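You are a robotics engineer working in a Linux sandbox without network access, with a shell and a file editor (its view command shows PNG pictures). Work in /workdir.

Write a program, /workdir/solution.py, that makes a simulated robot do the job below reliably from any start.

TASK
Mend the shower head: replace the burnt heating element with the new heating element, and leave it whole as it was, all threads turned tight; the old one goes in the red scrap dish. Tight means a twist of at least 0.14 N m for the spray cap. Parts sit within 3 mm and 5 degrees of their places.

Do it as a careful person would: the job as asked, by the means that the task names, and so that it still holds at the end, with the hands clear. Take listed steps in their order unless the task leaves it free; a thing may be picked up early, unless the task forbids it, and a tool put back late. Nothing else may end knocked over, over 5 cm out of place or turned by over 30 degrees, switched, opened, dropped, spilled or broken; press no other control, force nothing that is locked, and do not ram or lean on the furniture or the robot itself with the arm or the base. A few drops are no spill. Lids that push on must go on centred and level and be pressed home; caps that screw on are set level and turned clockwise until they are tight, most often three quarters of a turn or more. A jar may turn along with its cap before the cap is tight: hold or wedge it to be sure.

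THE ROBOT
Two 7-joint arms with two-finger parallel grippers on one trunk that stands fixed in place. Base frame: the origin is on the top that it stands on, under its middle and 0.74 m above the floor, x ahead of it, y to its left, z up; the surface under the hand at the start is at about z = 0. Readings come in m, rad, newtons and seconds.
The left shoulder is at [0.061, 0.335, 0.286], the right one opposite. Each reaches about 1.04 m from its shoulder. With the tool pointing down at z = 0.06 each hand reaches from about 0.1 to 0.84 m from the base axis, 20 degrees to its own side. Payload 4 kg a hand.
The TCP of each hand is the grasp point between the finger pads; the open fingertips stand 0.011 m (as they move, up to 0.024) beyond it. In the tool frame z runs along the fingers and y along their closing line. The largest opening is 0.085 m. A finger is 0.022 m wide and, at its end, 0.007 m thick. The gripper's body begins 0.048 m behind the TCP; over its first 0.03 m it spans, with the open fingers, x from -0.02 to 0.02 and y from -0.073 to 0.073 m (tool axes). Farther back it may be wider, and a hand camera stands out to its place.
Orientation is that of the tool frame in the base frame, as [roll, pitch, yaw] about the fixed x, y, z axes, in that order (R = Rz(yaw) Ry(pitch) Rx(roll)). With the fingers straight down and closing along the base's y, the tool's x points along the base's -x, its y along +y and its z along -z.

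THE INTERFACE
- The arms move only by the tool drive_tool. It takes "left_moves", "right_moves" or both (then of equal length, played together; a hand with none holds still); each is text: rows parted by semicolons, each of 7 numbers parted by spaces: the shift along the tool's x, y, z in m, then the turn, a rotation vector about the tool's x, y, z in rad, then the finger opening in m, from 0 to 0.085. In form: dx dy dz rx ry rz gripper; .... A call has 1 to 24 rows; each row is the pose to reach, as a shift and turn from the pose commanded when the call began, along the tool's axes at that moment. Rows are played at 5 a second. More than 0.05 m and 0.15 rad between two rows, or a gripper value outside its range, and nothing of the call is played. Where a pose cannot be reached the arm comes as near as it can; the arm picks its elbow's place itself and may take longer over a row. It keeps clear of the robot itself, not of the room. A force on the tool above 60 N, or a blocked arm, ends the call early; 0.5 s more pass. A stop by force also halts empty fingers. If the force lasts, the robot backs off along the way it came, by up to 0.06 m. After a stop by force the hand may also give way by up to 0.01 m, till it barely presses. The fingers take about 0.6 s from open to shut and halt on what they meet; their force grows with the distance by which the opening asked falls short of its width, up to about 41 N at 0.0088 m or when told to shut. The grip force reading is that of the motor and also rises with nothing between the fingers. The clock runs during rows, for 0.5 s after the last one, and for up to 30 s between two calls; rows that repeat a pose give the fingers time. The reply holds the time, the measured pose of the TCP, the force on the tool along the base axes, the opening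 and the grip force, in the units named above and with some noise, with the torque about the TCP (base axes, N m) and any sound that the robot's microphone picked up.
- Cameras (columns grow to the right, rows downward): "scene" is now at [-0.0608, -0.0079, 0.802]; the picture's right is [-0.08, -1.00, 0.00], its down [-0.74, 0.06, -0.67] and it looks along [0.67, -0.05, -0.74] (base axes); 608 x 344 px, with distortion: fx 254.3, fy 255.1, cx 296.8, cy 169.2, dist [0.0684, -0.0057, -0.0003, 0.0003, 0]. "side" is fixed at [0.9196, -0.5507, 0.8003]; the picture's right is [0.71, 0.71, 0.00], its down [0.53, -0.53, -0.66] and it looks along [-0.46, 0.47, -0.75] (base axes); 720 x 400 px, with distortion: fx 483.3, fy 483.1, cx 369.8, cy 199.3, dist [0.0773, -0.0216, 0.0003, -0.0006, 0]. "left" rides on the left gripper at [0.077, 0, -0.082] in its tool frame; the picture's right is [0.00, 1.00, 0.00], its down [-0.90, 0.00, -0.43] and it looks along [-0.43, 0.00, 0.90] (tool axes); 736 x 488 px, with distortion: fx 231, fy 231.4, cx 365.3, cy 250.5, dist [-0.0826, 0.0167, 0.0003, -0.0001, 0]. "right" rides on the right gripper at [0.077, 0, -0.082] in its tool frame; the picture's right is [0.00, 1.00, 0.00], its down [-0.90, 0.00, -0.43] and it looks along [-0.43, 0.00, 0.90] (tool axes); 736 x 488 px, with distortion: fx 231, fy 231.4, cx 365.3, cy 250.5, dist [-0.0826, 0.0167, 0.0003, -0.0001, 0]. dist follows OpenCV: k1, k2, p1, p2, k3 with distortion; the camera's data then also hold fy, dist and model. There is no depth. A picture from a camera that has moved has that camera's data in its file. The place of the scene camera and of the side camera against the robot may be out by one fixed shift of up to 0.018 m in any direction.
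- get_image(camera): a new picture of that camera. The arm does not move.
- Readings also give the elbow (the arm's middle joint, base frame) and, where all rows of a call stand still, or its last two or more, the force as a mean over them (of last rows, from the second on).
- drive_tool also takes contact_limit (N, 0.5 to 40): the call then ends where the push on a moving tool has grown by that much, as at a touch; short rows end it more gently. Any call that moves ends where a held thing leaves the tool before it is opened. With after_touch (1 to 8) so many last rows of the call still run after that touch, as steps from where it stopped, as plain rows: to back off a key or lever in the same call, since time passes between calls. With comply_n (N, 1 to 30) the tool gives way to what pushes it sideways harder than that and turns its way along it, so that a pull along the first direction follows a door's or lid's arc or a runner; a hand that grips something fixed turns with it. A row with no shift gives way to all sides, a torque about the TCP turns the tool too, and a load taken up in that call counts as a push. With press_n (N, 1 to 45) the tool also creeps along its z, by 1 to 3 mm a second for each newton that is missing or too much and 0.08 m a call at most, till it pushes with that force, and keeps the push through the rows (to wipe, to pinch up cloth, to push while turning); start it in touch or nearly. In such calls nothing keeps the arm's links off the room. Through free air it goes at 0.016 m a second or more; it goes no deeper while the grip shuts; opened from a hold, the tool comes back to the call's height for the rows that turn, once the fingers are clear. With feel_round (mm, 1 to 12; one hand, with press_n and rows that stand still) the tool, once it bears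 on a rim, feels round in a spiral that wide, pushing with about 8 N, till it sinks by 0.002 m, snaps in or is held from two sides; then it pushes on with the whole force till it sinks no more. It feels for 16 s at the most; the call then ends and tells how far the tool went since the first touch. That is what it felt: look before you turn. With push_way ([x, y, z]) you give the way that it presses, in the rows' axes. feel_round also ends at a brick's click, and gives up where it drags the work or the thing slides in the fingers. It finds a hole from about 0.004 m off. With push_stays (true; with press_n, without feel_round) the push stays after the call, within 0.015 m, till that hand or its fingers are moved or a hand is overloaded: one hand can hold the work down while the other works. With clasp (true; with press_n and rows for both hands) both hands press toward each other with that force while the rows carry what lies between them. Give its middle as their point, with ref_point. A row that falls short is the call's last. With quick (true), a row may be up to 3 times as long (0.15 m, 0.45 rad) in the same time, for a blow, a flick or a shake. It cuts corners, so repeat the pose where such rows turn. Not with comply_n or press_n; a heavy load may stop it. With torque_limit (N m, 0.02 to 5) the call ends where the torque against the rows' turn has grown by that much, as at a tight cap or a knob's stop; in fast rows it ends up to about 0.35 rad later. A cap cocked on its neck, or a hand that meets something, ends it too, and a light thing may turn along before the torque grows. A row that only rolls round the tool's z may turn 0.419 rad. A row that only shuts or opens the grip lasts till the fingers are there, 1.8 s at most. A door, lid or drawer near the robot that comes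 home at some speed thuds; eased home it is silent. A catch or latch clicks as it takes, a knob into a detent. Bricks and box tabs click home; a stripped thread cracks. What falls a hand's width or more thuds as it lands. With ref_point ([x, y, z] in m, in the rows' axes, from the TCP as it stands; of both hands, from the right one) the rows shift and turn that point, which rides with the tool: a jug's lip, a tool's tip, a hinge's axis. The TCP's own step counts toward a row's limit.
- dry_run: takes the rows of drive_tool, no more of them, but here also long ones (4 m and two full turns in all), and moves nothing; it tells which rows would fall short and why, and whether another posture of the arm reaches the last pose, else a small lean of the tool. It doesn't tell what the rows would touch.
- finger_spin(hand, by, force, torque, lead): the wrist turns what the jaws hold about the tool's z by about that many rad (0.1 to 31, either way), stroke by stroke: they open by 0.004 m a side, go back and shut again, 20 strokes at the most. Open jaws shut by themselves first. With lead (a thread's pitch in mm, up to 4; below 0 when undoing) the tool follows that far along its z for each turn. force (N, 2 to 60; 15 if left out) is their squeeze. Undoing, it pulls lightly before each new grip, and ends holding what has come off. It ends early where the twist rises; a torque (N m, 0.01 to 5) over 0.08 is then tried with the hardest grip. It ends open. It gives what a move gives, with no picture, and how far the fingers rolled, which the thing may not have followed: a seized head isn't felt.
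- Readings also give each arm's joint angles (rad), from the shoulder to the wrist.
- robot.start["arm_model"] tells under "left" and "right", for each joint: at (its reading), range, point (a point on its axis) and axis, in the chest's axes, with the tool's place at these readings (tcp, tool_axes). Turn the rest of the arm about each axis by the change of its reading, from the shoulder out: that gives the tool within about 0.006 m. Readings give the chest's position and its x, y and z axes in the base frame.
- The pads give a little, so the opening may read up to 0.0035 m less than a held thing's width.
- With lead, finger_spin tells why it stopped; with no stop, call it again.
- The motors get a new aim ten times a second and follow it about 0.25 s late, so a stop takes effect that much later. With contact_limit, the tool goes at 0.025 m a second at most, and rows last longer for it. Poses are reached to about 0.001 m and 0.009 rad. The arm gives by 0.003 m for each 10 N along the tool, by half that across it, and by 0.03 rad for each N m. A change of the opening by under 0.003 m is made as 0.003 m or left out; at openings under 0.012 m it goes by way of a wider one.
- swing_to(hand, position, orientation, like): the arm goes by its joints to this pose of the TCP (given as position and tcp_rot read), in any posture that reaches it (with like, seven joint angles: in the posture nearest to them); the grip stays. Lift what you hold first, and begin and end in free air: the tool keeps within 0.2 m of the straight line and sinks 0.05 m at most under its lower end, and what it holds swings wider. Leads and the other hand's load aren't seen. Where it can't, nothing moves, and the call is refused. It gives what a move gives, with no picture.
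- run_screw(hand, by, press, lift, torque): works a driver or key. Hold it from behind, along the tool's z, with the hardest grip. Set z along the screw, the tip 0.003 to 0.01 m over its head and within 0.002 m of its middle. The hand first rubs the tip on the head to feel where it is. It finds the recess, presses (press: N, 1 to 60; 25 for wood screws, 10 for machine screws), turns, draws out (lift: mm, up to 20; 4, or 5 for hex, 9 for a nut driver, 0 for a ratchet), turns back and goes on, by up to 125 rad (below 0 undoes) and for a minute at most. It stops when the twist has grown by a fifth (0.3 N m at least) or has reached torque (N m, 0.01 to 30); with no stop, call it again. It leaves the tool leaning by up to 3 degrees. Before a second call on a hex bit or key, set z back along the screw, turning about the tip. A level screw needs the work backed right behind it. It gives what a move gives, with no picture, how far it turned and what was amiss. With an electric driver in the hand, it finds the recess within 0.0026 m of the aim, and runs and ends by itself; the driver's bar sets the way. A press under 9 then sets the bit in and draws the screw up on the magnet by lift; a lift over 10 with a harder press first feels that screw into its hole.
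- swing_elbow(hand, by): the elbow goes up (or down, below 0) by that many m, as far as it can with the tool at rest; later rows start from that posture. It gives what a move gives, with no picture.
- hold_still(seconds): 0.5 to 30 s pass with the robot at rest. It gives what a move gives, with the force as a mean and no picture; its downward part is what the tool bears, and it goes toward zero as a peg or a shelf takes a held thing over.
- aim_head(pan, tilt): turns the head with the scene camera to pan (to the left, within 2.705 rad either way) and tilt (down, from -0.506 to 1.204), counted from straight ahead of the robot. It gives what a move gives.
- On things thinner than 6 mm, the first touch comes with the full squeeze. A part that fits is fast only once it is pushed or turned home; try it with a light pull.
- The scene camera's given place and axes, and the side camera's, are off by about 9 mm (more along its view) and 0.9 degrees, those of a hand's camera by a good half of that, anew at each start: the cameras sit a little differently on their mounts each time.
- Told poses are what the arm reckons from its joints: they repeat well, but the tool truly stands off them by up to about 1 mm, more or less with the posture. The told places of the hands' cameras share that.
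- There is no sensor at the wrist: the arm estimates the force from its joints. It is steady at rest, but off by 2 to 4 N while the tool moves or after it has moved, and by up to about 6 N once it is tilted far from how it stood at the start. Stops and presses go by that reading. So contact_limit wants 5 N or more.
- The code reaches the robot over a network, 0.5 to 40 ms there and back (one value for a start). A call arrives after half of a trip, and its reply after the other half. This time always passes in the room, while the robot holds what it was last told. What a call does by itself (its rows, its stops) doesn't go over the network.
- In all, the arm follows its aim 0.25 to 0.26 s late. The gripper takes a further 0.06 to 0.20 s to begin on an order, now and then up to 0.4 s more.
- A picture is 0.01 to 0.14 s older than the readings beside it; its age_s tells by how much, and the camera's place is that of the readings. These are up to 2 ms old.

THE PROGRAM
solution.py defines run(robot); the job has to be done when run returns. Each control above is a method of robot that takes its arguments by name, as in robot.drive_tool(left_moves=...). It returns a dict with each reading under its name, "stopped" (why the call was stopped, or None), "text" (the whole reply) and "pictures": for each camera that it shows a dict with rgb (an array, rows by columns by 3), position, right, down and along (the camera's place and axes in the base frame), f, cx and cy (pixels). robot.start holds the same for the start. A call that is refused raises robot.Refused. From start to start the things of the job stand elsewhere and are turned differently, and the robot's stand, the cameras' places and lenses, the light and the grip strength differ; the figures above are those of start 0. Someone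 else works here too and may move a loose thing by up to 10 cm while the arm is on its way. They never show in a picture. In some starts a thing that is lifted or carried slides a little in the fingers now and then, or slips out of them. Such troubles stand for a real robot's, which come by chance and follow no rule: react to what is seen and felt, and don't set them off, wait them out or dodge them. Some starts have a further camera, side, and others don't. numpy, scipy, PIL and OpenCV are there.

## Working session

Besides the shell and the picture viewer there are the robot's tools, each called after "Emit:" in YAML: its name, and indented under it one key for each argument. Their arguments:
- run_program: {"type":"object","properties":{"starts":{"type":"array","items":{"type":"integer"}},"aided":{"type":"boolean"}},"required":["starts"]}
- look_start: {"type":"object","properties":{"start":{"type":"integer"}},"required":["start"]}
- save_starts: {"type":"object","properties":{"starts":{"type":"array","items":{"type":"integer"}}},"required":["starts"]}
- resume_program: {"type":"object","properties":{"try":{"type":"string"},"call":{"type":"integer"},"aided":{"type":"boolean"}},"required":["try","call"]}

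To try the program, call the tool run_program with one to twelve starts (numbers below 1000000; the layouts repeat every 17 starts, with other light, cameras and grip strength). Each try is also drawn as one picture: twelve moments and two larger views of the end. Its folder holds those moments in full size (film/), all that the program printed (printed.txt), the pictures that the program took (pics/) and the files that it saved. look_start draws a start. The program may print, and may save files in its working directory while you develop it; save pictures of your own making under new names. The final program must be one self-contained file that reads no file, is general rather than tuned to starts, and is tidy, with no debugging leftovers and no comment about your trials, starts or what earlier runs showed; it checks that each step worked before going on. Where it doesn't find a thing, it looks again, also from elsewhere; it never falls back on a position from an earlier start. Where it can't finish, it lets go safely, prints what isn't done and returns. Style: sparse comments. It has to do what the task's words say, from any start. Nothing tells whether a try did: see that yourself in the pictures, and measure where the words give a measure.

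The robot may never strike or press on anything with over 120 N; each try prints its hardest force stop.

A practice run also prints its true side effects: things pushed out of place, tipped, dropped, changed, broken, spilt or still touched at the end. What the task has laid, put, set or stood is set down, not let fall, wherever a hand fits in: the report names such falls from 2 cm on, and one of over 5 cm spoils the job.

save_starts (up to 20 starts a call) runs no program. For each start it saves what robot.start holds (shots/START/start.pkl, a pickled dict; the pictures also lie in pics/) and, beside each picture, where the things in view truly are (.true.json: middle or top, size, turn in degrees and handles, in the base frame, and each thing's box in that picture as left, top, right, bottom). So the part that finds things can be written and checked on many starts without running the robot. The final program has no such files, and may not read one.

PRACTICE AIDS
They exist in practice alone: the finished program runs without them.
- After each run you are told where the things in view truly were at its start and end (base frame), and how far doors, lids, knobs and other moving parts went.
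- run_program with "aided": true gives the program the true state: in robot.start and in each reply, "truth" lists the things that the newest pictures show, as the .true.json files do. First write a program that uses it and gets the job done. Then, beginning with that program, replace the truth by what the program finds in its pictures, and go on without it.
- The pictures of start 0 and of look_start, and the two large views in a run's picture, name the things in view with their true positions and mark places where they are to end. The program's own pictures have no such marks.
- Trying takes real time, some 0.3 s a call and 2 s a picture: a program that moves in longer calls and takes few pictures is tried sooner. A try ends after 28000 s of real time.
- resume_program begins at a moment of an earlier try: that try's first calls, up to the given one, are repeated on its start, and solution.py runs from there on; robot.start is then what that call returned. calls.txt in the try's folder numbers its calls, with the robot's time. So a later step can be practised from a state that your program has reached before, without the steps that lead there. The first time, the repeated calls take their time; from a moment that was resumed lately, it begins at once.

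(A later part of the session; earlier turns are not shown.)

```bash
cd /workdir/dev && cat src/h_job.py
```

```text
class Job:
    TRIES = 6
    LEANS = (0.0, 0.3, -0.3, 0.5, -0.5, 0.7, 0.9)

    def __init__(self, robot):
        self.rig = Rig(robot)
        self.space = self.rig.space
        self.dish = Dish('scrap dish', 'red', 0.09, 0.025, 0.4)
        self.tray = Dish('tray', 'green', 0.14, 0.012, -0.3)
        self.cap, self.disc, self.chamber = Cap(), Disc(), Chamber()
        self.old = Element('burnt element', 'black', 'light', -0.4)
        self.new = Element('new element', 'orange', 'warmth', 0.4)
        self.body = Body([self.old, self.chamber, self.disc, self.cap])
        self.space.things = [self.body, self.dish, self.tray, self.new]
        self.main, self.helper = self.rig.arms
        self.home = self.home_yaw = None
        self.lane = []
        self.fallen = False

    # Finding things

    def raise_hands(self):
        for arm in self.rig.arms:
            if arm.position[2] < 0.5:
                arm.rise()
        for arm in sorted(self.rig.arms, key=lambda arm: -abs(arm.position[1])):
            arm.go(arm.rest_pose(azimuth(arm.position - arm.chain.shoulder)))
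            arm.rest()

    def survey(self):
        """Finds the things roughly and maps the free room."""
        rig, body, ahead = self.rig, self.body, np.array([0.2, 0, 0])
        near, far = [], []
        for arm in rig.arms:
            arm.rest()
            for opening in (0, 0.085):
                arm.grip(opening)
                near.append(arm.look().learn_table(plane(ahead, 0.2, 0.02)))
            arm.note_ledge(near[-2:])
        for pan in (-0.8, 0.8, 0.0):
            rig.call('aim_head', pan=pan, tilt=1.0)
            far.append(rig.look('scene').learn_table(plane(ahead, 0.2, 0.02)))
        for thing in (self.dish, self.tray):
            self.spot(thing, ahead, (far, 0.85), (near, 0.85))
        self.spot(body, (self.dish.position + self.tray.position) / 2, (far, 0.4), (near, 0.4), (far + near, 0.85))
        self.main, self.helper = sorted(rig.arms, key=lambda arm: abs(arm.reach(body.position) - 0.46))
        things = [self.dish, self.tray, body]
        near += [self.overlook(self.helper, thing.position) for thing in (body, self.tray)]
        self.helper.rest()
        near += [self.overlook(self.main, thing.position) for thing in things]
        for view in far + near:
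            view.learn_table(np.concatenate([thing.position + 0.12 * heading(around(30)) for thing in things]))
        for thing in things:
            self.spot(thing, thing.position, (near[-3:], 0.2), (near + far, 0.3))
        for dish in (self.dish, self.tray):
            any(dish.find(view) for view in near[-3:])
        self.spot(self.new, self.tray.position, (near[-3:], 0.12), (near + far, 0.3))
        leaflet = find_leaflet(far + near, body.position)
        for view in far + near:
            self.space.carve(view, body.position, leaflet)
        self.space.wood[norm(self.space.ground - body.position, axis=2) < 0.125] += 0.01
        self.space.refresh()

    def spot(self, thing, near, *chances):
        for views, within in chances:
            for place in peaks(*[thing.likelihood(view, near, within) for view in views]):
                return thing.stand(self.ground(thing, place), azimuth(place))
        raise Trouble(f'the {thing.name} is not in sight')

    def ground(self, thing, place):
        """The point of the table, the tray or the dish under a place."""
        inside = any(norm((place - dish.position)[:2]) < 0.8 * dish.radius for dish in (self.tray, self.dish))
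        return at_height(place, 0.004 * (inside and isinstance(thing, Element)))

    def overlook(self, arm, place):
        out = azimuth(place - arm.chain.shoulder)
        poses = []
        for back, lean, z in product(np.arange(-0.2, 0.6, 0.05), (0, 0.45, 0.8), (0.53, 0.6, 0.67)):
            cost = 8 * abs(back) + abs(lean - 0.45) - 4 * z
            poses.append(Pose(at_height(place, z) - back * heading(out), downward(out, lean, out + PI), cost))
        arm.go(arm.choose(poses))
        return arm.look()

    def inspect(self, arm, place, distance, side=0.0, aside=0.0):
        """A picture in which a place lies clear of the fingers."""
        out = azimuth(place - arm.chain.shoulder)
        poses = []
        for angle, lean, more in product(around(8), (0, 0.4, 0.8), (0, 0.05, 0.12)):
            rotation = downward(out + side + angle, lean, out + PI)
            cost = abs(wrap(angle)) + 2 * lean + 15 * more
            poses.append(Pose(place - rotation @ [0.06, aside, distance + more], rotation, cost))
        arm.go(arm.choose(poses))
        return arm.look()

    def search(self, arm, thing):
        """Looks from high up, then closely at whatever resembles the thing."""
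        for side in (0, 2, -2):
            view = self.inspect(arm, thing.position, 0.28, side)
            places = peaks(thing.likelihood(view, at_height(thing.position, 0), 0.35))[:3]
            if thing.askew:
                places = [place for place in places if thing is self.body or not self.over_body(place)]
                places.insert(0 if self.over_body(thing.position) else 3, self.body.position)
            for place in places:
                with suppress(Trouble):
                    if self.locate(arm, thing, place, side) if thing.askew else \
                            thing.find(self.inspect(arm, place, 0.13, side), self.ground(thing, place)):
                        return
        self.doubt(arm, thing)
        raise Trouble(f'the {thing.name} is not in sight')

    def doubt(self, arm, thing):
        """Notes that a loose part may have been knocked over."""
        if isinstance(thing, Part) and thing is not self.body and thing in self.space.things:
            thing.askew, arm.last, arm.partner.last = True, thing, None

    def over_body(self, place):
        return norm((place - self.body.position)[:2]) < 0.09

    def locate(self, arm, part, place, side):
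        """Looks for a fallen part from three sides."""
        body = self.body
        place = at_height(place, 0.07 if self.over_body(place) else 0.01)
        views = [self.inspect(arm, place, 0.06, side + angle, aside)
                 for angle, aside in ((1.6, 0.09), (0, 0.09), (0, -0.09))]
        pose, share = part.locate(views, place)
        if share < part.LEAST:
            return False
        part.position, part.rotation = pose.position, pose.rotation
        if part is self.cap and norm((pose.position - at_height(body.position, part.seat)) * [0.4, 0.4, 1]) < 0.008:
            self.space.things.remove(part)
            body.parts.append(part)
            part.askew = False
            body.find(views[-1])
        elif pose.rotation[2, 2] > 0.99 and pose.position[2] < self.ground(part, pose.position)[2] + 0.003:
            part.askew = False
            part.stand(self.ground(part, pose.position), part.yaw)
            part.find(views[-1])
        return True

    def approach(self, arm, thing, poses, *shift):
        """Looks at a thing from near one of `poses()` till it stays put; gives that pose."""
        for _ in range(6):
            plan = arm.choose(poses(), [(0,), shift], touch=self.contacts(thing))
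            arm.go(plan.raised(*shift))
            if not thing.find(arm.look(), self.ground(thing, thing.position)):
                self.search(arm, thing)
            elif plan.gap(pose := min(poses(), key=plan.gap)) < 0.014:
                return pose
        self.doubt(arm, thing)
        raise Trouble(f'the {thing.name} does not stay in one place')

    def watch_body(self):
        view = self.main.look()
        if not self.body.find(view):
            raise Trouble('the shower head does not show')
        return view

    def calibrate(self, arm):
        """Finds how a hand's camera sits on its mount, from pictures of the cap's holes."""
        body, cap, sightings = self.body, self.cap, []
        first = self.approach(arm, body, cap.grasps, 0.05, 0)
        for angle, rise, back in ((0, 0.09, 0.08), (-2, 0.06, 0.04), (2, 0.06, 0.04), (0, 0.035, 0.07), (0, 0.025, 0)):
            wish = Pose(first.position, turn(angle * UP) @ first.rotation)
            poses = [Pose(first.position, pose.rotation, 25 * wish.gap(pose)) for pose in cap.grasps()]
            arm.go(arm.choose([pose.raised(rise, back) for pose in poses], touch=self.contacts()))
            view = arm.look()
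            pose, share = cap.sight(view, cap.position)
            if share > 0.6:
                sightings.append((view, cap.holes, nearest_rings(hole_radii(view, cap.holes, pose.raised(cap.FACE)))))
        if len(sightings) < 4:
            raise Trouble('the holes of the spray cap do not show')

        def misses(x):
            face = Pose(at_height(x[6:], cap.seat + cap.FACE), np.eye(3))
            return 1000 * np.concatenate([hole_radii(view.mount(x[:6]), holes, face) - rings
                                          for view, holes, rings in sightings])
        fit = least_squares(misses, np.r_[np.zeros(6), body.position[:2]], x_scale=0.001, loss='soft_l1', f_scale=0.3)
        if np.percentile(abs(fit.fun), 90) > 0.4:
            raise Trouble('the pictures of the spray cap do not agree')
        arm.mount = fit.x[:6]
        body.find(arm.look())

    # Taking and setting down

    def contacts(self, *things):
        return [*things, self.body, self.tray, self.dish]

    def close_on(self, arm, part, pose):
        if self.home is None and part in (self.body, self.cap):
            self.home, self.home_yaw = at_height(self.body.position, 0), self.body.yaw
        arm.move(pose.raised(0, out=0.035).position, pose.rotation)
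        if arm.move(pose.position, pose.rotation, step=0.005, contact_limit=10):
            raise Trouble(f'the fingers met something at the {part.name}')
        arm.settle(pose)
        if abs(arm.grip(0) - part.span(pose.rotation)) > 0.004:
            raise Trouble(f'the grip missed the {part.name}')
        offset = (part.position - arm.position) @ arm.rotation
        offset[1] = (part.position - pose.position) @ pose.rotation[:, 1] * part.overturned
        part.grasp = Pose(offset, pose.rotation.T @ part.rotation)

    def carry(self, arm, part):
        centres = (part.outline() - arm.position) @ arm.rotation
        arm.held, arm.last, arm.partner.last = part, part, None
        arm.load = np.column_stack([centres, np.full(len(centres), 0.01)])
        arm.narrowest = arm.width / 2 if part.span(arm.rotation) < 0.01 else part.width - 0.006
        part.fast = False
        (self.body.parts if part in self.body.parts else self.space.things).remove(part)

    def deliver(self, arm, holder):
        holder.append(arm.held)
        arm.held, arm.load = None, arm.load[:0]

    def take(self, arm, part, leans=(0.0,)):
        arm.grip(part.opening)
        holder = self.body if part in self.body.parts else part
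        pose = self.approach(arm, holder, partial(part.grasps, leans), *part.standoff)
        try:
            self.close_on(arm, part, pose)
        except Trouble:
            self.doubt(arm, part)
            raise
        self.carry(arm, part)
        arm.move(arm.position + (0.06 if part.askew else 0.035) * UP, step=0.012)
        arm.look()
        part.check_grasp()

    def release(self, arm, part):
        arm.unload()
        arm.grip(part.opening)
        arm.move(arm.position + 0.045 * UP, step=0.02)

    def free_places(self, part, reach, spacing):
        """Bare places on the table with their costs, near the shower head and in the main arm's reach."""
        edge, bare = self.space.table()
        ground = self.space.ground

        def distance(point):
            return norm((ground - point)[..., :2], axis=2)
        pillars = [pillar for thing in self.space.things if thing is not part for pillar in thing.pillars()]
        away = np.min([distance(top) - radius for top, radius in pillars], 0)
        room = np.min([edge - 0.03, bare - 0.008, away], 0) - max(part.radius, 0.03)
        cost = 3 * distance(self.body.position) + 25 * (0.04 - room).clip(0) + 10 * (0.14 - edge).clip(0)
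        cost += sum(20 * (0.1 + part.radius - distance(point)).clip(0) for point in self.lane)
        out = self.main.reach(ground)
        cost[(room < 0.01) | (out < reach[0]) | (out > reach[1])] = np.inf
        while np.isfinite(cost.min()):
            place = ground.reshape(-1, 3)[cost.argmin()]
            yield place, cost.min()
            cost[distance(place) < spacing] = np.inf

    def lower(self, arm, pose):
        part = arm.held
        arm.move(pose.position + 0.032 * UP, pose.rotation)
        if not arm.touch_down(pose, 0.03, 5):
            raise Trouble(f'there is nothing to set the {part.name} on')
        # An early touch at two places running means that it hangs lower in the fingers.
        part.bumped = arm.position[2] > pose.position[2] + 0.007 and not part.bumped
        if part.bumped:
            self.space.wood[norm(self.space.ground - part.position, axis=2) < part.radius + 0.02] = 0
            raise Trouble(f'something lies under the {part.name}')
        self.deliver(arm, self.space.things)
        self.release(arm, part)
        part.askew = part.rotation[2, 2] < 0.8
        part.stand(self.ground(part, part.position), part.yaw)

    def set_down(self, arm, places):
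        """Sets the held part down in the cheapest of some poses."""
        def poses():
            return [arm.held.tool_pose(*place) for place in places]
        plan = arm.choose(poses(), [(0,), (0.045, 0.03)], touch=[arm.held])
        arm.go(plan.raised(0.035))
        arm.look()
        self.lower(arm, min(poses(), key=plan.gap))

    def parking(self, part, haste):
        """Ways to stand a held part on a free place or, failing that, to lay it with room at its top end."""
        for (place, cost), angle in product(self.free_places(part, (0.28, 0.67), 0.04), around(6)):
            if part.grasp.rotation[2, 2] > 0.7:
                yield place + part.height * UP, angle, cost, PI
                continue
            yield place, part.yaw + angle, cost + haste * norm((place - part.position)[:2]) + 0.1 * abs(wrap(angle))
            for side in (-1, 1) if part.grasp.rotation[2, 2] > -0.6 else ():
                beyond = place + 0.05 * UP + 0.09 * side * turn(angle * UP) @ np.cross(part.grasp.rotation[1], UP)
                room = min(*self.space.distance(beyond[None], [part], table=False), 0.07)
                cramp = abs(self.main.reach(beyond) - 0.5) - 5 * room
                yield place + part.radius * UP, angle, cost + 10 + 6 * cramp, side * PI / 2

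    def park(self, arm, haste=0.0):
        self.set_down(arm, list(self.parking(arm.held, haste)))

    def bring_near(self):
        """Moves the shower head to where the arm is strong enough to pull and both hands have room."""
        arm, body, here = self.main, self.body, self.body.position
        sites = [(place, cost + 1) for place, cost in self.free_places(body, (0.32, 0.5), 0.06)][:10]
        sites.append((here, 40 * max(arm.reach(here) - 0.5, 0)))
< truncated lines 296-369 >
...          raise Trouble('the new element is out of reach')
        _, pose, arm = min(options, key=lambda option: option[0])
        if arm is self.helper or pose.rotation[2, 2] > -0.99:
            arm.partner.rest()
            if not arm.mount.any():
                self.calibrate(arm)
            self.take(arm, new, self.LEANS)
            self.park(arm)
            self.helper.rest()

    # The threaded cap

    def twist_room(self, postures, sense):
        return self.main.twist_room(postures, sense, opening=self.cap.opening, touch=self.contacts())

    def seize_cap(self, sense):
        """Grips the cap in a posture that leaves room to turn it."""
        arm, cap = self.main, self.cap
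        plans = arm.rank(cap.grasps(), [(0,), (0.035,)], touch=self.contacts())
        if not plans:
            raise Trouble('the spray cap is out of reach')
        rooms = self.twist_room([arm.posture(plan) for plan in plans], sense)
        best = plans[np.argmin([plan.cost - room for plan, room in zip(plans, rooms)])]

        def poses():
            return [Pose(cap.position + cap.hold * UP, best.rotation, swivel=best.swivel)]
        self.close_on(arm, cap, self.approach(arm, self.body, poses, 0.035, 0))

    def screw(self, angle, press, step=0.3):
        """Turns the gripped cap counter-clockwise; tells how far the body turned along despite the press."""
        arm, sense, body_yaw = self.main, np.sign(angle), self.body.yaw
        for _ in range(16):
            if self.twist_room([arm.joints], sense)[0] < min(abs(angle), 0.6):
                self.release(arm, self.cap)
                self.seize_cap(sense)
            stroke, yaw = sense * min(*self.twist_room([arm.joints], sense), abs(angle), 19 * step), arm.yaw
            arm.twist(stroke, Body.PITCH, step, press_n=press)
            self.cap.carried(arm)
            angle -= stroke + wrap(arm.yaw - yaw - stroke)
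            if sense * angle < 0.08:
                self.watch_body()
                return sense * wrap(self.body.yaw - body_yaw)
        raise Trouble('the wrist has no room to turn the cap')

    def unscrew(self):
        arm, body, cap = self.main, self.body, self.cap
        cap.stand(cap.position, body.yaw)
        arm.grip(cap.opening)
        self.seize_cap(1)
        shut = cap.fast and body.proud < 0.0025
        if shut and all(self.screw(0.6, press, 0.1) > 0.4 for press in (30, 45)):
            raise Trouble('the spray cap does not come loose')
        cap.fast = False
        free = shut and self.screw(Body.THREAD + 0.3, 10) < 0.3 and body.proud > 0.0035
        for _ in range(38):
            # At the thread's end the cap drags the body along.
            free = free or self.screw(0.3, 25, 0.15) > 0.12
        if body.proud < 0.003:
            raise Trouble('the spray cap does not come off')
        self.carry(arm, cap)
        arm.move(at_height(arm.position, 0.185), step=0.012)

    def tighten(self):
        """Turns till the body, pressed on the table with 30 N, turns along: about 0.4 N m."""
        self.screw(0.6 - Body.THREAD, 10)
        for _ in range(36):
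            dragged = self.screw(-0.22, 30, 0.06) > 0.08
            if dragged or self.body.proud < 0.001 and abs(self.main.read('wrist_torque')[2]) > 0.6:
                self.cap.fast = True
                return
        raise Trouble('the spray cap does not get tight')

    def offer_cap(self, giver):
        """Holds the cap out sideways over a bare place; gives the other hand's grip on its knob."""
        cap, taker, offers = self.cap, giver.partner, []
        across = azimuth(giver.chain.shoulder - taker.chain.shoulder)
        places = list(self.free_places(cap, (0.3, 0.7), 0.1))
        for (place, cost), z, angle, roll in product(places, (0.2, 0.35, 0.5), (-0.5, 0, 0.5), around(6)):
            offers.append(Pose(place + z * UP, downward(roll, 1.5, across + angle), cost + 6 * z))
        for offer in giver.rank(offers, [(0,), (0, 0, 0.07)]):
            cap.carried(offer)
            plans = taker.rank(cap.grasps(), [(0,), cap.standoff], touch=[cap],
                               beside=giver.spheres(giver.posture(offer)))
            if plans and plans[0].cost < 2.8:
                giver.go(offer)
                return plans[0]
        raise Trouble('the hands have no room to meet')

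    def turn_over(self):
        """One hand lifts the overturned cap by its wall, and the other takes it by its knob."""
        cap = self.cap
        self.main.rest()
        giver = self.helper if self.helper.rank(cap.grasps(), [(0,), cap.standoff], touch=[cap]) else self.main
        taker = giver.partner
        taker.grip(cap.opening)
        self.take(giver, cap)
        plan = self.offer_cap(giver)
        taker.go(plan.raised(*cap.standoff))
        if not cap.find(taker.look()):
            raise Trouble('the spray cap does not show')
        self.close_on(taker, cap, min(cap.grasps(), key=plan.gap))
        self.deliver(giver, self.space.things)
        self.carry(taker, cap)
        giver.grip(0.03)
        giver.move(giver.position - 0.07 * giver.rotation[:, 2], step=0.012)
        giver.rest()
        taker.look()
        self.park(taker)

    # The parts that snap in

    def pull_plans(self, part):
        """Costs of grips on a part with holds on the rim that go with them, the best first."""
        arm, plans, contacts = self.main, [], self.contacts()
        shifts = [(0.002,), (0.015, 0, 0.04)]
        post = [v[..., :SHOULDER, :] if v.ndim > 1 else v[:SHOULDER] for v in arm.spheres()]
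        rim = self.body.rim_poses(crowded=azimuth(arm.chain.shoulder - self.body.position))
        holds = self.helper.rank(rim, shifts, opening=0.085, touch=contacts, beside=post)
        rim = [pose for pose in rim if any(hold.position is pose.position for hold in holds[:80])]
        for pose in arm.rank(part.grasps(), [(0,), (0.06,)], opening=part.opening, touch=contacts)[:30]:
            if not holds or plans and pose.cost + holds[0].cost > plans[0][0] - 0.2:
                break
            centres, radii = arm.spheres([arm.posture(pose.raised(rise)) for rise in (0, 0.03, 0.06)], part.opening)
            puller = centres.reshape(1, -1, 3), np.tile(radii, 3)
            # Where both hands close along one line, a hard pull swings the body round in the fingers.
            alike = [part is self.chamber and abs(hold.rotation[:, 1] @ pose.rotation[:, 1]) > 0.9 for hold in rim]
            choices = [Pose(hold.position, hold.rotation, hold.cost + cost) for hold, cost in zip(rim, alike)]
            for hold in self.helper.rank(choices, shifts, opening=0.085, touch=contacts, beside=puller)[:1]:
                plans = sorted(plans + [(pose.cost + hold.cost, pose, hold)], key=lambda plan: plan[0])
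        return plans

    def hold_down(self, part):
        """Brings the main hand over a part and presses the body on the table with the other."""
        arm, helper, body = self.main, self.helper, self.body
        arm.grip(part.opening)
        helper.grip(0.085)
        for _ in range(5):
            helper.rest()
            place, plans = body.position, self.pull_plans(part)
            if not plans:
                break
            _, pose, hold = plans[0]
            arm.go(pose.raised(0.04))
            if not body.find(arm.look()):
                self.search(arm, body)
                continue
            if norm(body.position - place) < 0.01:
                helper.go(hold.raised(0.015, out=0.04))
                self.watch_body()
            if norm(body.position - place) < 0.01:
                hold.position = hold.position + body.position - place
                helper.move(hold.position + 0.008 * UP, hold.rotation, step=0.015)
                if not (helper.touch_down(hold, 0.008) and helper.bear_down(32 if part is self.chamber else 20)):
                    helper.shunned.append(helper.joints)
                    raise Trouble('the fingers get no hold on the rim')
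                self.watch_body()
                return min(part.grasps(), key=pose.gap)
        raise Trouble('the two hands have no room at the shower head')

    def pull(self, part):
        arm = self.main
        pose = self.hold_down(part)
        self.close_on(arm, part, pose)
        self.rig.heard = ''
        for _ in range(12):
            if part.fast and arm.position[2] < pose.position[2] + 0.007:
                arm.move(arm.position + 0.002 * UP, step=0.002)
                part.fast = 'pop' not in self.rig.heard
        if part.fast:
            arm.move(pose.position - 0.008 * UP, pose.rotation, step=0.002, contact_limit=40)
            raise Trouble(f'the {part.name} does not come off')
        self.carry(arm, part)
        arm.move(at_height(arm.position, part.hold + 0.096), step=0.012)
        self.helper.withdraw()
        self.helper.rest()

    def press(self, part, force):
        if 'snap' not in self.rig.heard:
            self.main.bear_down(force)
        part.fast = 'snap' in self.rig.heard

    def push_home(self, part):
        """Presses on the top with the fingertips, harder than a grip could."""
        arm, opening = self.main, max(part.width - 0.022, 0)
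        arm.grip(opening)
        height = part.seat + min(part.height, 0.048) + fingertip(opening)
        top = Pose(at_height(self.body.position, height), downward(arm.yaw))
        arm.settle(top.raised(0.012))
        arm.touch_down(top, 0.004)
        self.press(part, 45)
        self.release(arm, part)
        if not part.fast:
            raise Trouble(f'the {part.name} does not snap in')

    def insert(self, part):
        """Lowers the held part into its seat, feeling for it where it catches."""
        arm, body = self.main, self.body
        unwound = Body.THREAD * (part is self.cap)
        foot = part.seat + Body.PITCH * unwound / (2 * PI) + 0.001 * part.snaps

        def poses():
            return [part.tool_pose(at_height(body.position, foot), body.yaw + unwound + angle, abs(wrap(angle)) ** 0.3)
                    for angle in part.seat_yaws()]
        clear = max([body.height] + [other.seat + other.height for other in body.parts]) + 0.02 - foot
        plan = self.approach(arm, body, poses, clear, 0.02 + part.radius)
        part.check_grasp()
        arm.move(plan.position + clear * UP, plan.rotation)
        arm.look()
        pose = min(poses(), key=plan.gap)
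        self.rig.heard = ''
        for hop in [np.zeros(3), *0.002 * heading(around(4))]:
            aim = Pose(pose.position + hop, pose.rotation)
            arm.settle(aim.raised(0.012), part.grasp.position)
            arm.touch_down(aim, 0.004)
            if arm.position[2] > pose.position[2] + 0.0035:
                arm.drive(np.zeros((5, 6)), press_n=8, feel_round=3)
            if arm.position[2] < pose.position[2] + 0.0035 or 'snap' in self.rig.heard:
                return self.deliver(arm, body.parts)
            arm.move(arm.position + 0.006 * UP)
        raise Trouble(f'the {part.name} does not go in')

    # The job

    def remove(self, part):
        if part is self.cap and part in self.body.parts:
            self.unscrew()
        elif part.snaps and part in self.body.parts:
            self.pull(part)
        else:
            self.take(self.main, part)
        if part is self.old:
            self.discard()
        else:
            self.park(self.main)

    def mount(self, part):
        if part in self.body.parts:
            self.remove(part)
        if part is self.new:
            self.fetch()
        self.take(self.main, part)
        self.insert(part)
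        if part is self.cap:
            self.tighten()
        if part.snaps:
            self.press(part, 22)
        self.release(self.main, part)
        if part.snaps and not part.fast:
            self.watch_body()
            self.push_home(part)
        if not part.shows(self.watch_body()) or part is self.cap and self.body.proud > 0.0025:
            raise Trouble(f'the {part.name} does not sit right')

    def recover(self):
        """Brings the hands clear, sets down what they hold and stands up what they lost."""
        for arm in (self.main, self.helper):
            if arm.emptied:
                self.fallen = arm.held.askew = True
                arm.held.stand(at_height(arm.held.position, 0), arm.held.yaw)
                self.deliver(arm, self.space.things)
            arm.withdraw()
        for arm in (self.helper, self.main):
            for _ in range(4):
                if arm.held:
                    arm.look()
                    self.park(arm, 20)
                elif arm.last and arm.last.askew:
                    self.search(arm, arm.last)
                    if arm.last is self.cap and self.cap.overturned:
                        self.turn_over()
                    elif arm.last.askew:
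                        self.take(arm, arm.last, (np.arange(-10, 11) if arm.last.snaps else np.arange(-1, 7)) * PI / 16)
            self.helper.rest()
        if self.fallen:
            self.check_dishes()

    def attempt(self, step):
        """Tries a step a few times; gives what is amiss if it keeps failing."""
        amiss = None
        for _ in range(self.TRIES):
            try:
                if amiss:
                    self.recover()
                step()
                return None
            except FAULTS as fault:
                amiss = str(fault) or repr(fault)
                print(f'Trouble: {amiss}.')
        return amiss

    def let_go(self):
        with suppress(*FAULTS):
            self.recover()
        for arm in self.rig.arms:
            with suppress(*FAULTS):
                if arm.held:
                    self.lower(arm, arm.held.tool_pose(at_height(arm.held.position, 0), arm.held.yaw))
                arm.rest()

    def steps(self):
        covers = [self.cap, self.disc, self.chamber]
        return [('raise the hands', self.raise_hands),
                ('find the things', self.survey),
                ('calibrate the camera', lambda: self.calibrate(self.main)),
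                ('make room', self.bring_near),
                ('fetch the new element', self.fetch),
                *[(f'take out the {part.name}', partial(self.remove, part)) for part in [*covers, self.old]],
                *[(f'put in the {part.name}', partial(self.mount, part)) for part in [self.new, *covers[::-1]]],
                ('put the shower head back', self.put_back),
                ('tidy up', self.tidy),
                ('clear the hands', lambda: self.main.rest())]


def run(robot):
    job = Job(robot)
    steps = job.steps()
    for index, (_, step) in enumerate(steps):
        if amiss := job.attempt(step):
            job.let_go()
            print(f'Stopped because {amiss}. Not done:', '; '.join(name for name, _ in steps[index:]))
            return
    print('The new element is in, the shower head is shut tight and the burnt element is in the dish.')
```

```bash
cd /workdir/dev && sed -n 292,372p src/h_job.py
```

```text
        """Moves the shower head to where the arm is strong enough to pull and both hands have room."""
        arm, body, here = self.main, self.body, self.body.position
        sites = [(place, cost + 1) for place, cost in self.free_places(body, (0.32, 0.5), 0.06)][:10]
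        sites.append((here, 40 * max(arm.reach(here) - 0.5, 0)))
        options, parts = [], body.parts
        body.parts = [self.chamber]
        for place, cost in sites:
            body.stand(place, body.yaw)
            options += [(cost + strain, place, hold) for strain, _, hold in self.pull_plans(self.chamber)[:1]]
        body.parts = parts
        body.stand(here, body.yaw)
        if not options:
            raise Trouble('there is no place to work at')
        _, place, hold = min(options, key=lambda option: option[0])
        self.lane = [hold.raised(0, out=out).position for out in (0.06, 0.12, 0.18)]
        if place is not here:
            self.take(arm, body)
            self.set_down(arm, [(place, body.yaw + angle, 0.3 * abs(wrap(angle))) for angle in around(18)])
            self.watch_body()
        body.shut += body.proud

    def put_back(self):
        body, home = self.body, self.home
        if norm(body.position - home) > 0.02 or abs(wrap(body.yaw - self.home_yaw)) > 0.2:
            self.take(self.main, body)
            misses = product([np.zeros(3), *0.03 * heading(around(8))], (0, 0.2, -0.2))
            self.set_down(self.main, [(home + shift, self.home_yaw + angle, 9 * abs(angle) + 150 * norm(shift))
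                                      for shift, angle in misses])
            self.watch_body()

    def discard(self):
        arm, old, dish = self.main, self.old, self.dish

        def poses():
            return [old.tool_pose(at_height(dish.position, 0.004 + 0.012 * abs(lean)), yaw, 5 * abs(lean), lean)
                    for yaw, lean in product(around(16), (0, 0.15, -0.15, 0.3, -0.3, 0.45, -0.45))]
        self.lower(arm, self.approach(arm, dish, poses, 0.05, 0))
        if not self.discarded(arm.look()):
            raise Trouble('the burnt element does not show in the dish')

    def discarded(self, view):
        return bool(peaks(view.spots(self.old.colour, 0.01, at_height(self.dish.position, 0.02), 0.045)))

    def check_dishes(self):
        for dish in (self.dish, self.tray):
            before = Pose(dish.position, dish.rotation)
            views = (self.overlook(self.main, thing.position) for thing in (dish, self.body))
            if any(dish.find(view) for view in views) and dish.strayed(before):
                dish.home = dish.home or before

    def drag_back(self, dish):
        arm, home = self.main, dish.home
        arm.grip(0.02)
        self.close_on(arm, dish, self.approach(arm, dish, dish.grasps, 0.05, 0.04))
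        arm.move(home.position + home.rotation @ ((arm.position - dish.position) @ dish.rotation),
                 home.rotation @ dish.grasp.rotation.T, step=0.005, spin=0.05, contact_limit=15)
        arm.withdraw()
        if not dish.find(self.inspect(arm, home.position, 0.13), home.position) or dish.strayed(home):
            raise Trouble(f'the {dish.name} is not back in its place')

    def tidy(self):
        """Undoes what a falling part did to the dishes."""
        for dish in (self.dish, self.tray):
            if dish.home and dish.strayed(dish.home):
                self.drag_back(dish)
        if self.fallen and not self.discarded(self.inspect(self.main, self.dish.position, 0.13)):
            self.remove(self.old)

    def fetch(self):
        """Stands the new element where the main hand can take it from straight above."""
        new, options = self.new, []
        for arm in self.rig.arms:
            resting = arm.partner.spheres(arm.partner.posture(arm.partner.rest_pose()))
            poses = arm.rank(new.grasps(self.LEANS), [(0,), new.standoff],
                             opening=new.opening, touch=self.contacts(new), beside=resting)
            options += [(pose.cost + 2 * (arm is self.helper), pose, arm) for pose in poses[:1]]
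        if not options:
            raise Trouble('the new element is out of reach')
        _, pose, arm = min(options, key=lambda option: option[0])
        if arm is self.helper or pose.rotation[2, 2] > -0.99:
            arm.partner.rest()
```

```bash
cd /workdir/dev && cat src/f_things.py
```

```text
class Thing:
    """A thing on the table; `position` is the middle of its foot."""

    LEAST = 0.3  # the share of it that has to show

    def __init__(self, name, colour, solids):
        self.name, self.colour, self.solids = name, colour, solids
        self.radius = norm(solids[0].points[:, :2], axis=1).max()
        self.height = max(solid.points[:, 2].max() for solid in solids)
        self.position, self.rotation = np.zeros(3), np.eye(3)
        self.askew = False  # not known to stand upright on the table

    yaw = property(lambda self: azimuth(self.rotation[:, 0]))
    overturned = property(lambda self: self.rotation[2, 2] < -0.7)
    middle = property(lambda self: self.position + self.rotation[:, 2] * self.height / 2)

    def stand(self, position, yaw):
        self.position, self.rotation = position, turn(yaw * UP)

    def pillars(self):
        """Tops and radii of upright cylinders that hold it."""
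        top = self.position[2] + max((solid.points @ self.rotation[2]).max() for solid in self.solids)
        return [(at_height(self.middle, top), np.hypot(self.radius, norm(self.rotation[:2, 2]) * self.height / 2))]

    def placed(self):
        return [solid.moved(self.position, self.rotation) for solid in self.solids]

    def likelihood(self, view, near, within):
        return view.spots(self.colour, self.radius, near + 0.6 * self.height * UP, within)

    def match(self, view, place):
        return match_outline([view], self.solids, Pose(place, turn(self.yaw * UP)), SHIFTS[:2])

    def sight(self, view, near):
        """Its likeliest pose, and how much of what should show there does."""
        places = [near] + [at_height(place, near[2]) for place in peaks(self.likelihood(view, near, 0.16))[:3]]
        return best_match(self.match(view, place) for place in places)

    def find(self, view, near=None):
        pose, share = self.sight(view, self.position if near is None else near)
        if share > self.LEAST:
            self.stand(pose.position, azimuth(pose.rotation[:, 0]))
        return share > self.LEAST


class Dish(Thing):
    def __init__(self, name, colour, side, height, contrast):
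        corner = np.r_[cylinder(0.012, 0.004), cylinder(0.0145, height)]
        points = np.concatenate([corner + shift for shift in box(*[(0.015 - side / 2, side / 2 - 0.015)] * 2, [0])])
        super().__init__(name, colour, [Solid(points, 'red', contrast)])
        self.wall = side / 2 - 0.002
        self.home = None  # its pose before a falling part pushed it aside

    def likelihood(self, view, near, within):
        return view.spots(self.colour, 0.74 * self.radius, near + 0.6 * self.height * UP, within)

    def match(self, view, place):
        return match_any_yaw(view, self.solids, place, self.yaw + wrap(around(3)) / 4, np.r_[SHIFTS[:2], SPIN])

    def strayed(self, pose):
        return norm(self.position - pose.position) > 0.03 or norm(turn_vector(self.rotation @ pose.rotation.T)) > 0.35

    def grasps(self):
        middle = at_height(self.position, self.height / 2 + 0.001 + fingertip(0))
        return [Pose(middle + self.wall * heading(side), downward(side + roll))
                for side, roll in product(self.yaw + around(4), (-PI / 2, PI / 2))]

    def span(self, rotation):
        return 0.002


class Part(Thing):
    """`width` is gripped with the TCP `hold` above the foot; in the body the foot is at `seat`."""

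    DOUBT = 1.2  # how much better another grasp has to match before it is believed
    GUESSES = [(0.0, 0.0)]  # turns about its axis, and where along it the patch of its colour may lie

    def __init__(self, name, colour, solids, width, hold, seat=0.0, snaps=False):
        super().__init__(name, colour, solids)
        self.width, self.hold, self.seat, self.snaps = width, hold, seat, snaps
        self.opening = width + 0.018
        self.grasp, self.fast, self.bumped = None, False, False

    standoff = property(lambda self: (0.015, 0, 0.05) if self.askew else (0.04, 0.03))

    def grasps(self, leans=(0.0,)):
        poses, floor = [], min(solid.points[:, 2].min() for solid in self.placed())
        for (yaw, cost), lean in product(self.sides(), leans):
            rotation = self.rotation @ downward(yaw, lean, yaw + PI)
            height = self.hold - 0.016 + 0.008 * abs(np.sin(lean)) * (not self.snaps)
            position = self.position + height * self.rotation[:, 2] - 0.016 * rotation[:, 2]
            droop = abs(rotation[2]) @ [0.011, self.opening / 2, fingertip(self.width)]
            position[2] = max(position[2], floor + 0.002 + droop)
            poses.append(Pose(position, rotation, cost + 2 * abs(lean) + 2 * bool(lean) + 6 * abs(rotation[2, 1])))
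        return poses

    def sides(self):
        """Directions from which to grip it, with their costs."""
        return [(yaw - self.yaw, 0) for yaw in around(24)]

    def span(self, rotation):
        return self.width

    def seat_yaws(self):
        return around(24)

    def tool_pose(self, position, yaw, cost=0.0, lean=0.0):
        """Where the tool has to be to bring the held part to a pose."""
        tool = turn(yaw * UP) @ turn(lean * self.grasp.rotation[1]) @ self.grasp.rotation.T
        return Pose(position - tool @ self.grasp.position, tool, cost)

    def carried(self, tool):
        self.position = tool.position + tool.rotation @ self.grasp.position
        self.rotation = tool.rotation @ self.grasp.rotation

    def track(self, view, tool):
        """Updates the grasp for any slide or turn between the pads."""
        x, y, z = tool.rotation.T
        self.carried(tool)
        swing = np.r_[np.cross(y, self.position - tool.position - 0.016 * z), y]
        freedoms = np.array([[*0.005 * x, 0, 0, 0], [*0.005 * z, 0, 0, 0], 0.2 * swing])
        before = Pose(self.position, self.rotation)
        (pose, share), (_, steady) = self.refine(view, before, freedoms), self.refine(view, before, freedoms / 8)
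        if share > max(self.DOUBT * steady, 0.3):
            self.grasp = Pose((pose.position - tool.position) @ tool.rotation, tool.rotation.T @ pose.rotation)
            self.carried(tool)

    def check_grasp(self):
        if self.grasp.rotation[2, 2] < -0.9 and self.grasp.position[2] + self.hold * self.grasp.rotation[2, 2] > 0.007:
            raise Trouble(f'the {self.name} slid in the fingers')

    def refine(self, view, pose, freedoms):
        return match_outline([view], self.solids, pose, freedoms, bias=0.03)

    def find(self, view, near=None):
        return self.shows(view) if self.askew else super().find(view, near)

    def locate(self, views, near):
        """Its likeliest pose in any attitude, from pictures taken from several sides."""
        layers = [[self.likelihood(view, at_height(near, z), 0.08) for view in views]
                  for z in np.arange(-0.025, 0.1, 0.005)]
        sums = [(maps[0][0], sum(score for _, score in maps)) for maps in layers]
        grid, score = max(sums, key=lambda layer: layer[1].max())
        middle, half = grid.reshape(-1, 3)[score.argmax()], self.height / 2
        solids = [solid.moved(-half * UP) for solid in self.solids]
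        poses = [Pose(middle, Rotation.from_euler('ZYZ', (toward, tilt, roll)).as_matrix()).raised(0, out=offset)
                 for tilt in np.arange(4) * PI / 6 for toward in around(1 + int(11 * np.sin(tilt)))
                 for roll, offset in self.GUESSES]
        for rounds, keep in (((0.6, 0.4), 12), ((0.5, 0.35, 0.25, 0.18, 0.12, 0.08, 0.05), 1)):
            matches = [match_outline(views, solids, pose, np.r_[SHIFTS, TILTS, SPIN], rounds, 0.001) for pose in poses]
            poses, shares = zip(*sorted(matches, key=lambda match: -match[1])[:keep])
        return poses[0].raised(0, out=half), shares[0]

    def shows(self, view):
        return self.refine(view, Pose(self.position, self.rotation), SHIFTS[:2] / 5)[1] > (0.14 if self.snaps else 0.35)

    def outline(self):
        """Centres of 1 cm spheres round its top and foot."""
        return self.position + cylinder(self.radius - 0.008, 0.009, self.height - 0.009)[::6] @ self.rotation.T


class Cap(Part):
    FACE, LEAST, DOUBT = 0.038, 0.38, 0

    def __init__(self):
        skirt, knob = np.r_[cylinder(0.06, 0, 0.018), cylinder(0.055, self.FACE)], cylinder(0.022, self.FACE, 0.056)
        super().__init__('spray cap', 'white', [Solid(skirt), Solid(knob)], width=0.044, hold=0.0625, seat=0.056)
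        self.inside = [Solid(cylinder(0.0597, 0), 'warmth', -0.1, flat=True),
                       Solid(cylinder(0.0165, 0.034), 'light', -0.15, flat=True)]
        self.holes = None

    def grasps(self, leans=(0.0,)):
        if not self.overturned:
            return super().grasps(leans)
        rotations = self.rotation @ turn(np.outer(around(24), UP))
        return [Pose(self.position + rotation @ [0, wall, -0.008], rotation)
                for rotation, wall in product(rotations, (-0.0575, 0.0575))]

    def span(self, rotation):
        return 0.005 if self.overturned else self.width

    def sight(self, view, near):
        return self.refine(view, Pose(near, turn(self.yaw * UP)), SHIFTS[:2])

    def find(self, view, near=None):
        if not self.askew:
            return super().find(view, near)
        freedoms = SHIFTS[:2] if self.overturned else np.r_[SHIFTS[:2], TILTS / 2]
        pose, share = self.refine(view, Pose(self.position, self.rotation), freedoms)
        if share > self.LEAST:
            self.position, self.rotation = pose.position, pose.rotation
        return share > self.LEAST

    def locate(self, views, near):
        pose = Pose(at_height(near, self.height), downward(self.yaw))
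        for freedoms in (2.5 * SHIFTS[:2], np.r_[SHIFTS, TILTS] / 2):
            pose, share = match_outline(views, self.inside, pose, freedoms)
        return (pose, share) if share > self.LEAST else self.locate_holes(views, near)

    def locate_holes(self, views, near):
        level = turn(self.yaw * UP)
        best = Pose(near, level), 0
        for wide in (1, 2.3, 3.5, 1.7):
            centre = best[0].raised(0, out=-self.FACE).position
            for view, z in product(views, np.arange(0.01, 0.11, 0.03)):
                pose, share = self.refine(view, Pose(at_height(centre, z), level), np.r_[SHIFTS[:2], wide * TILTS])
                if pose.position[2] > self.radius * norm(pose.rotation[:2, 2]) - 0.005:
                    best = best_match([best, (pose, share)])
        pose, share = best_match(self.refine(view, best[0], np.r_[SHIFTS[:2], TILTS / 3]) for view in views)
        return pose, min(share, best[1]) / 2

    def refine(self, view, pose, freedoms):
        if (view.position - pose.position) @ pose.rotation[:, 2] < 0:
            return match_outline([view], self.inside, pose, freedoms, bias=0.03)
        face = pose.raised(0, out=-self.FACE)
        starts = [face.moved(0.8 * shares @ freedoms[2:]) for shares in lattice(5, len(freedoms) - 2)]
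        matches = [match_holes(view, start, np.r_[SHIFTS, freedoms[2:]]) for start in starts]
        face, self.holes = max(matches, key=lambda match: len(match[1]))
        return face.raised(0, out=self.FACE), len(self.holes) / 50


class Disc(Part):
    LEAST = 0.44

    def __init__(self):
        plate, knob = cylinder(0.042, 0, 0.003), cylinder(0.011, 0.003, 0.016)
        solids = [Solid(plate, 'warmth', -0.15, flat=True), Solid(plate, 'light', (0.1, -0.1), flat=True), Solid(knob)]
        super().__init__('baffle disc', 'grey', solids, width=0.022, hold=0.0295, seat=0.084)

    def likelihood(self, view, near, within):
        return view.circles('warmth', [(self.radius, -1)], near + 0.002 * UP, within)


class Chamber(Part):
    def __init__(self):
        cup, peg = np.r_[cylinder(0.0222, 0, 0.045), cylinder(0.02, 0.048)], cylinder(0.005, 0.048, 0.057)
        solids = [Solid(cup, 'warmth', -0.4), Solid(peg, 'warmth', -0.4)]
        super().__init__('heating chamber', 'blue', solids, width=0.044, hold=0.054, seat=0.036, snaps=True)


class Element(Part):
    GUESSES = list(product(around(4) / 2, (-0.015, 0, 0.015)))

    def __init__(self, name, colour, *look):
        foot = box((-0.0115, 0.0115), (-0.007, 0.007), (0, 0.01))
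        head = box((-0.009, 0.009), (-0.007, 0.007), (0.031, 0.0425))
        coil = Solid(cylinder(0.008, 0.01, 0.031), *look) if colour == 'black' else Solid(cylinder(0.011, 0.01, 0.031))
        solids = [Solid(foot, *look), coil, Solid(head, *look)]
        super().__init__(name, colour, solids, width=0.014, hold=0.0535, seat=0.036, snaps=True)

    def match(self, view, place):
        return match_any_yaw(view, self.solids, place, self.yaw + np.linspace(-1.3, 1.3, 6), np.r_[SHIFTS[:2], SPIN])

    def sides(self):
        return zip(around(4), (0, 0.3, 0, 0.3))

    def span(self, rotation):
        return 0.018 if abs(rotation[:, 1] @ self.rotation[:, 0]) > 0.7 else self.width

    def seat_yaws(self):
        return around(2)


class Body(Part):
    """The shower head with the parts that are in it. It is carried by the knob of its cap."""

    PITCH, THREAD, LEAST, DOUBT = 0.003, 3 * PI, 0.38, 0

    def __init__(self, parts):
        self.barrel = Solid(np.r_[cylinder(0.05, 0), cylinder(0.059, 0.015, 0.056)])
        self.rims = [Solid(cylinder(radius, z), 'light', contrast, flat=True) for radius, z, contrast in
                     ((0.055, 0.065, 0.1), (0.05, 0.065, -0.1), (0.0265, 0.0415, 0.06), (0.0237, 0.0415, -0.06))]
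        pipe = cylinder(0.0127, -0.124, -0.06)[:, ::-1] + 0.019 * UP
        strand = box([0], (-0.002, 0.002), [0])
        wires = [Solid(np.r_[strand + [0.066, y, 0.01], strand + [0.079, 1.7 * y, 0.005]], 'red', contrast, flat=True)
                 for y, contrast in ((-0.0065, 0.25), (0, 0.25), (0.0065, -0.2))]
        self.leads = [Solid(pipe, 'warmth', -0.1), *wires]
        super().__init__('shower head', 'white', [self.barrel, *self.rims, *self.leads], width=0.044, hold=0.1185)
        self.parts, self.cap = parts, parts[-1]
        self.shut, self.proud = self.cap.seat, 0.0  # the height seen for the shut cap, and how much higher it is now
        for part in parts:
            part.fast = True

    def sight(self, view, near):
        if self.cap in self.parts:
            pose, share = self.cap.sight(view, at_height(near, self.cap.seat))
            self.proud = pose.position[2] - self.shut if share else self.proud
        else:
            pose, share = super().sight(view, near)
        place = at_height(pose.position, 0)
        pose, seen = match_any_yaw(view, self.leads + self.bulk(), place, self.yaw + around(12), SPIN)
        return Pose(pose.position, pose.rotation if seen > 0.24 else self.rotation), share

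    def refine(self, view, pose, freedoms):
        pose, share = self.cap.refine(view, pose.raised(0, out=-self.cap.seat), freedoms)
        return pose.raised(0, out=self.cap.seat), share

    def locate(self, views, near):
        pose, share = self.cap.locate_holes(views, near)
        foot = pose.raised(0, out=self.cap.seat).position
        return Pose(foot, pose.rotation @ turn((self.yaw - self.cap.yaw) * UP)), share

    def likelihood(self, view, near, within):
        if self.cap in self.parts:
            return view.spots(self.colour, 0.055, near + self.height * UP, within)
        return view.circles('light', [(0.055, 1), (0.05, -1)], near + self.height * UP, within)

    def match(self, view, place):
        return match_outline([view], self.rims + self.bulk(), Pose(place, turn(self.yaw * UP)), SHIFTS[:2])

    def bulk(self):
        inner = [solid.moved(part.seat * UP, shown=False) for part in self.parts for solid in part.solids]
        return [self.barrel, *inner]

    def stand(self, position, yaw):
        super().stand(position, yaw)
        for part in self.parts:
            if part is self.cap:
                part.stand(at_height(position, part.seat + max(self.proud, 0)), part.yaw)
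            else:
                part.stand(at_height(position, part.seat), yaw)

    def pillars(self):
        pipe_and_wires = [(self.position + self.rotation @ [x, 0, 0.035], 0.018) for x in (-0.11, -0.08, 0.07)]
        return super().pillars() + pipe_and_wires + [pillar for part in self.parts for pillar in part.pillars()]

    def outline(self):
        rings = np.concatenate([top + (radius - 0.008) * heading(around(8)) for top, radius in self.pillars()])
        return np.r_[rings - 0.009 * UP, rings * [1, 1, 0] + (self.position[2] + 0.009) * UP]

    def rim_poses(self, crowded):
        """Poses in which both open fingertips bear on the rim, near enough to its middle not to tip it."""
        poses = []
        for side, (lean, roll) in product(around(24), [(0.9, 0), (1.05, 0), (1.15, PI), (1.3, PI)]):
            rotation = downward(side + roll, lean, side)
            edge = np.array([0.011 * np.cos(roll), 0, fingertip(0.085)])
            contact = at_height(self.position, self.height) + 0.026 * heading(side)
            cost = 0.5 * lean + 0.5 * max(np.cos(side - crowded), 0) ** 2
            poses.append(Pose(contact - rotation @ edge, rotation, cost))
        return poses
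```

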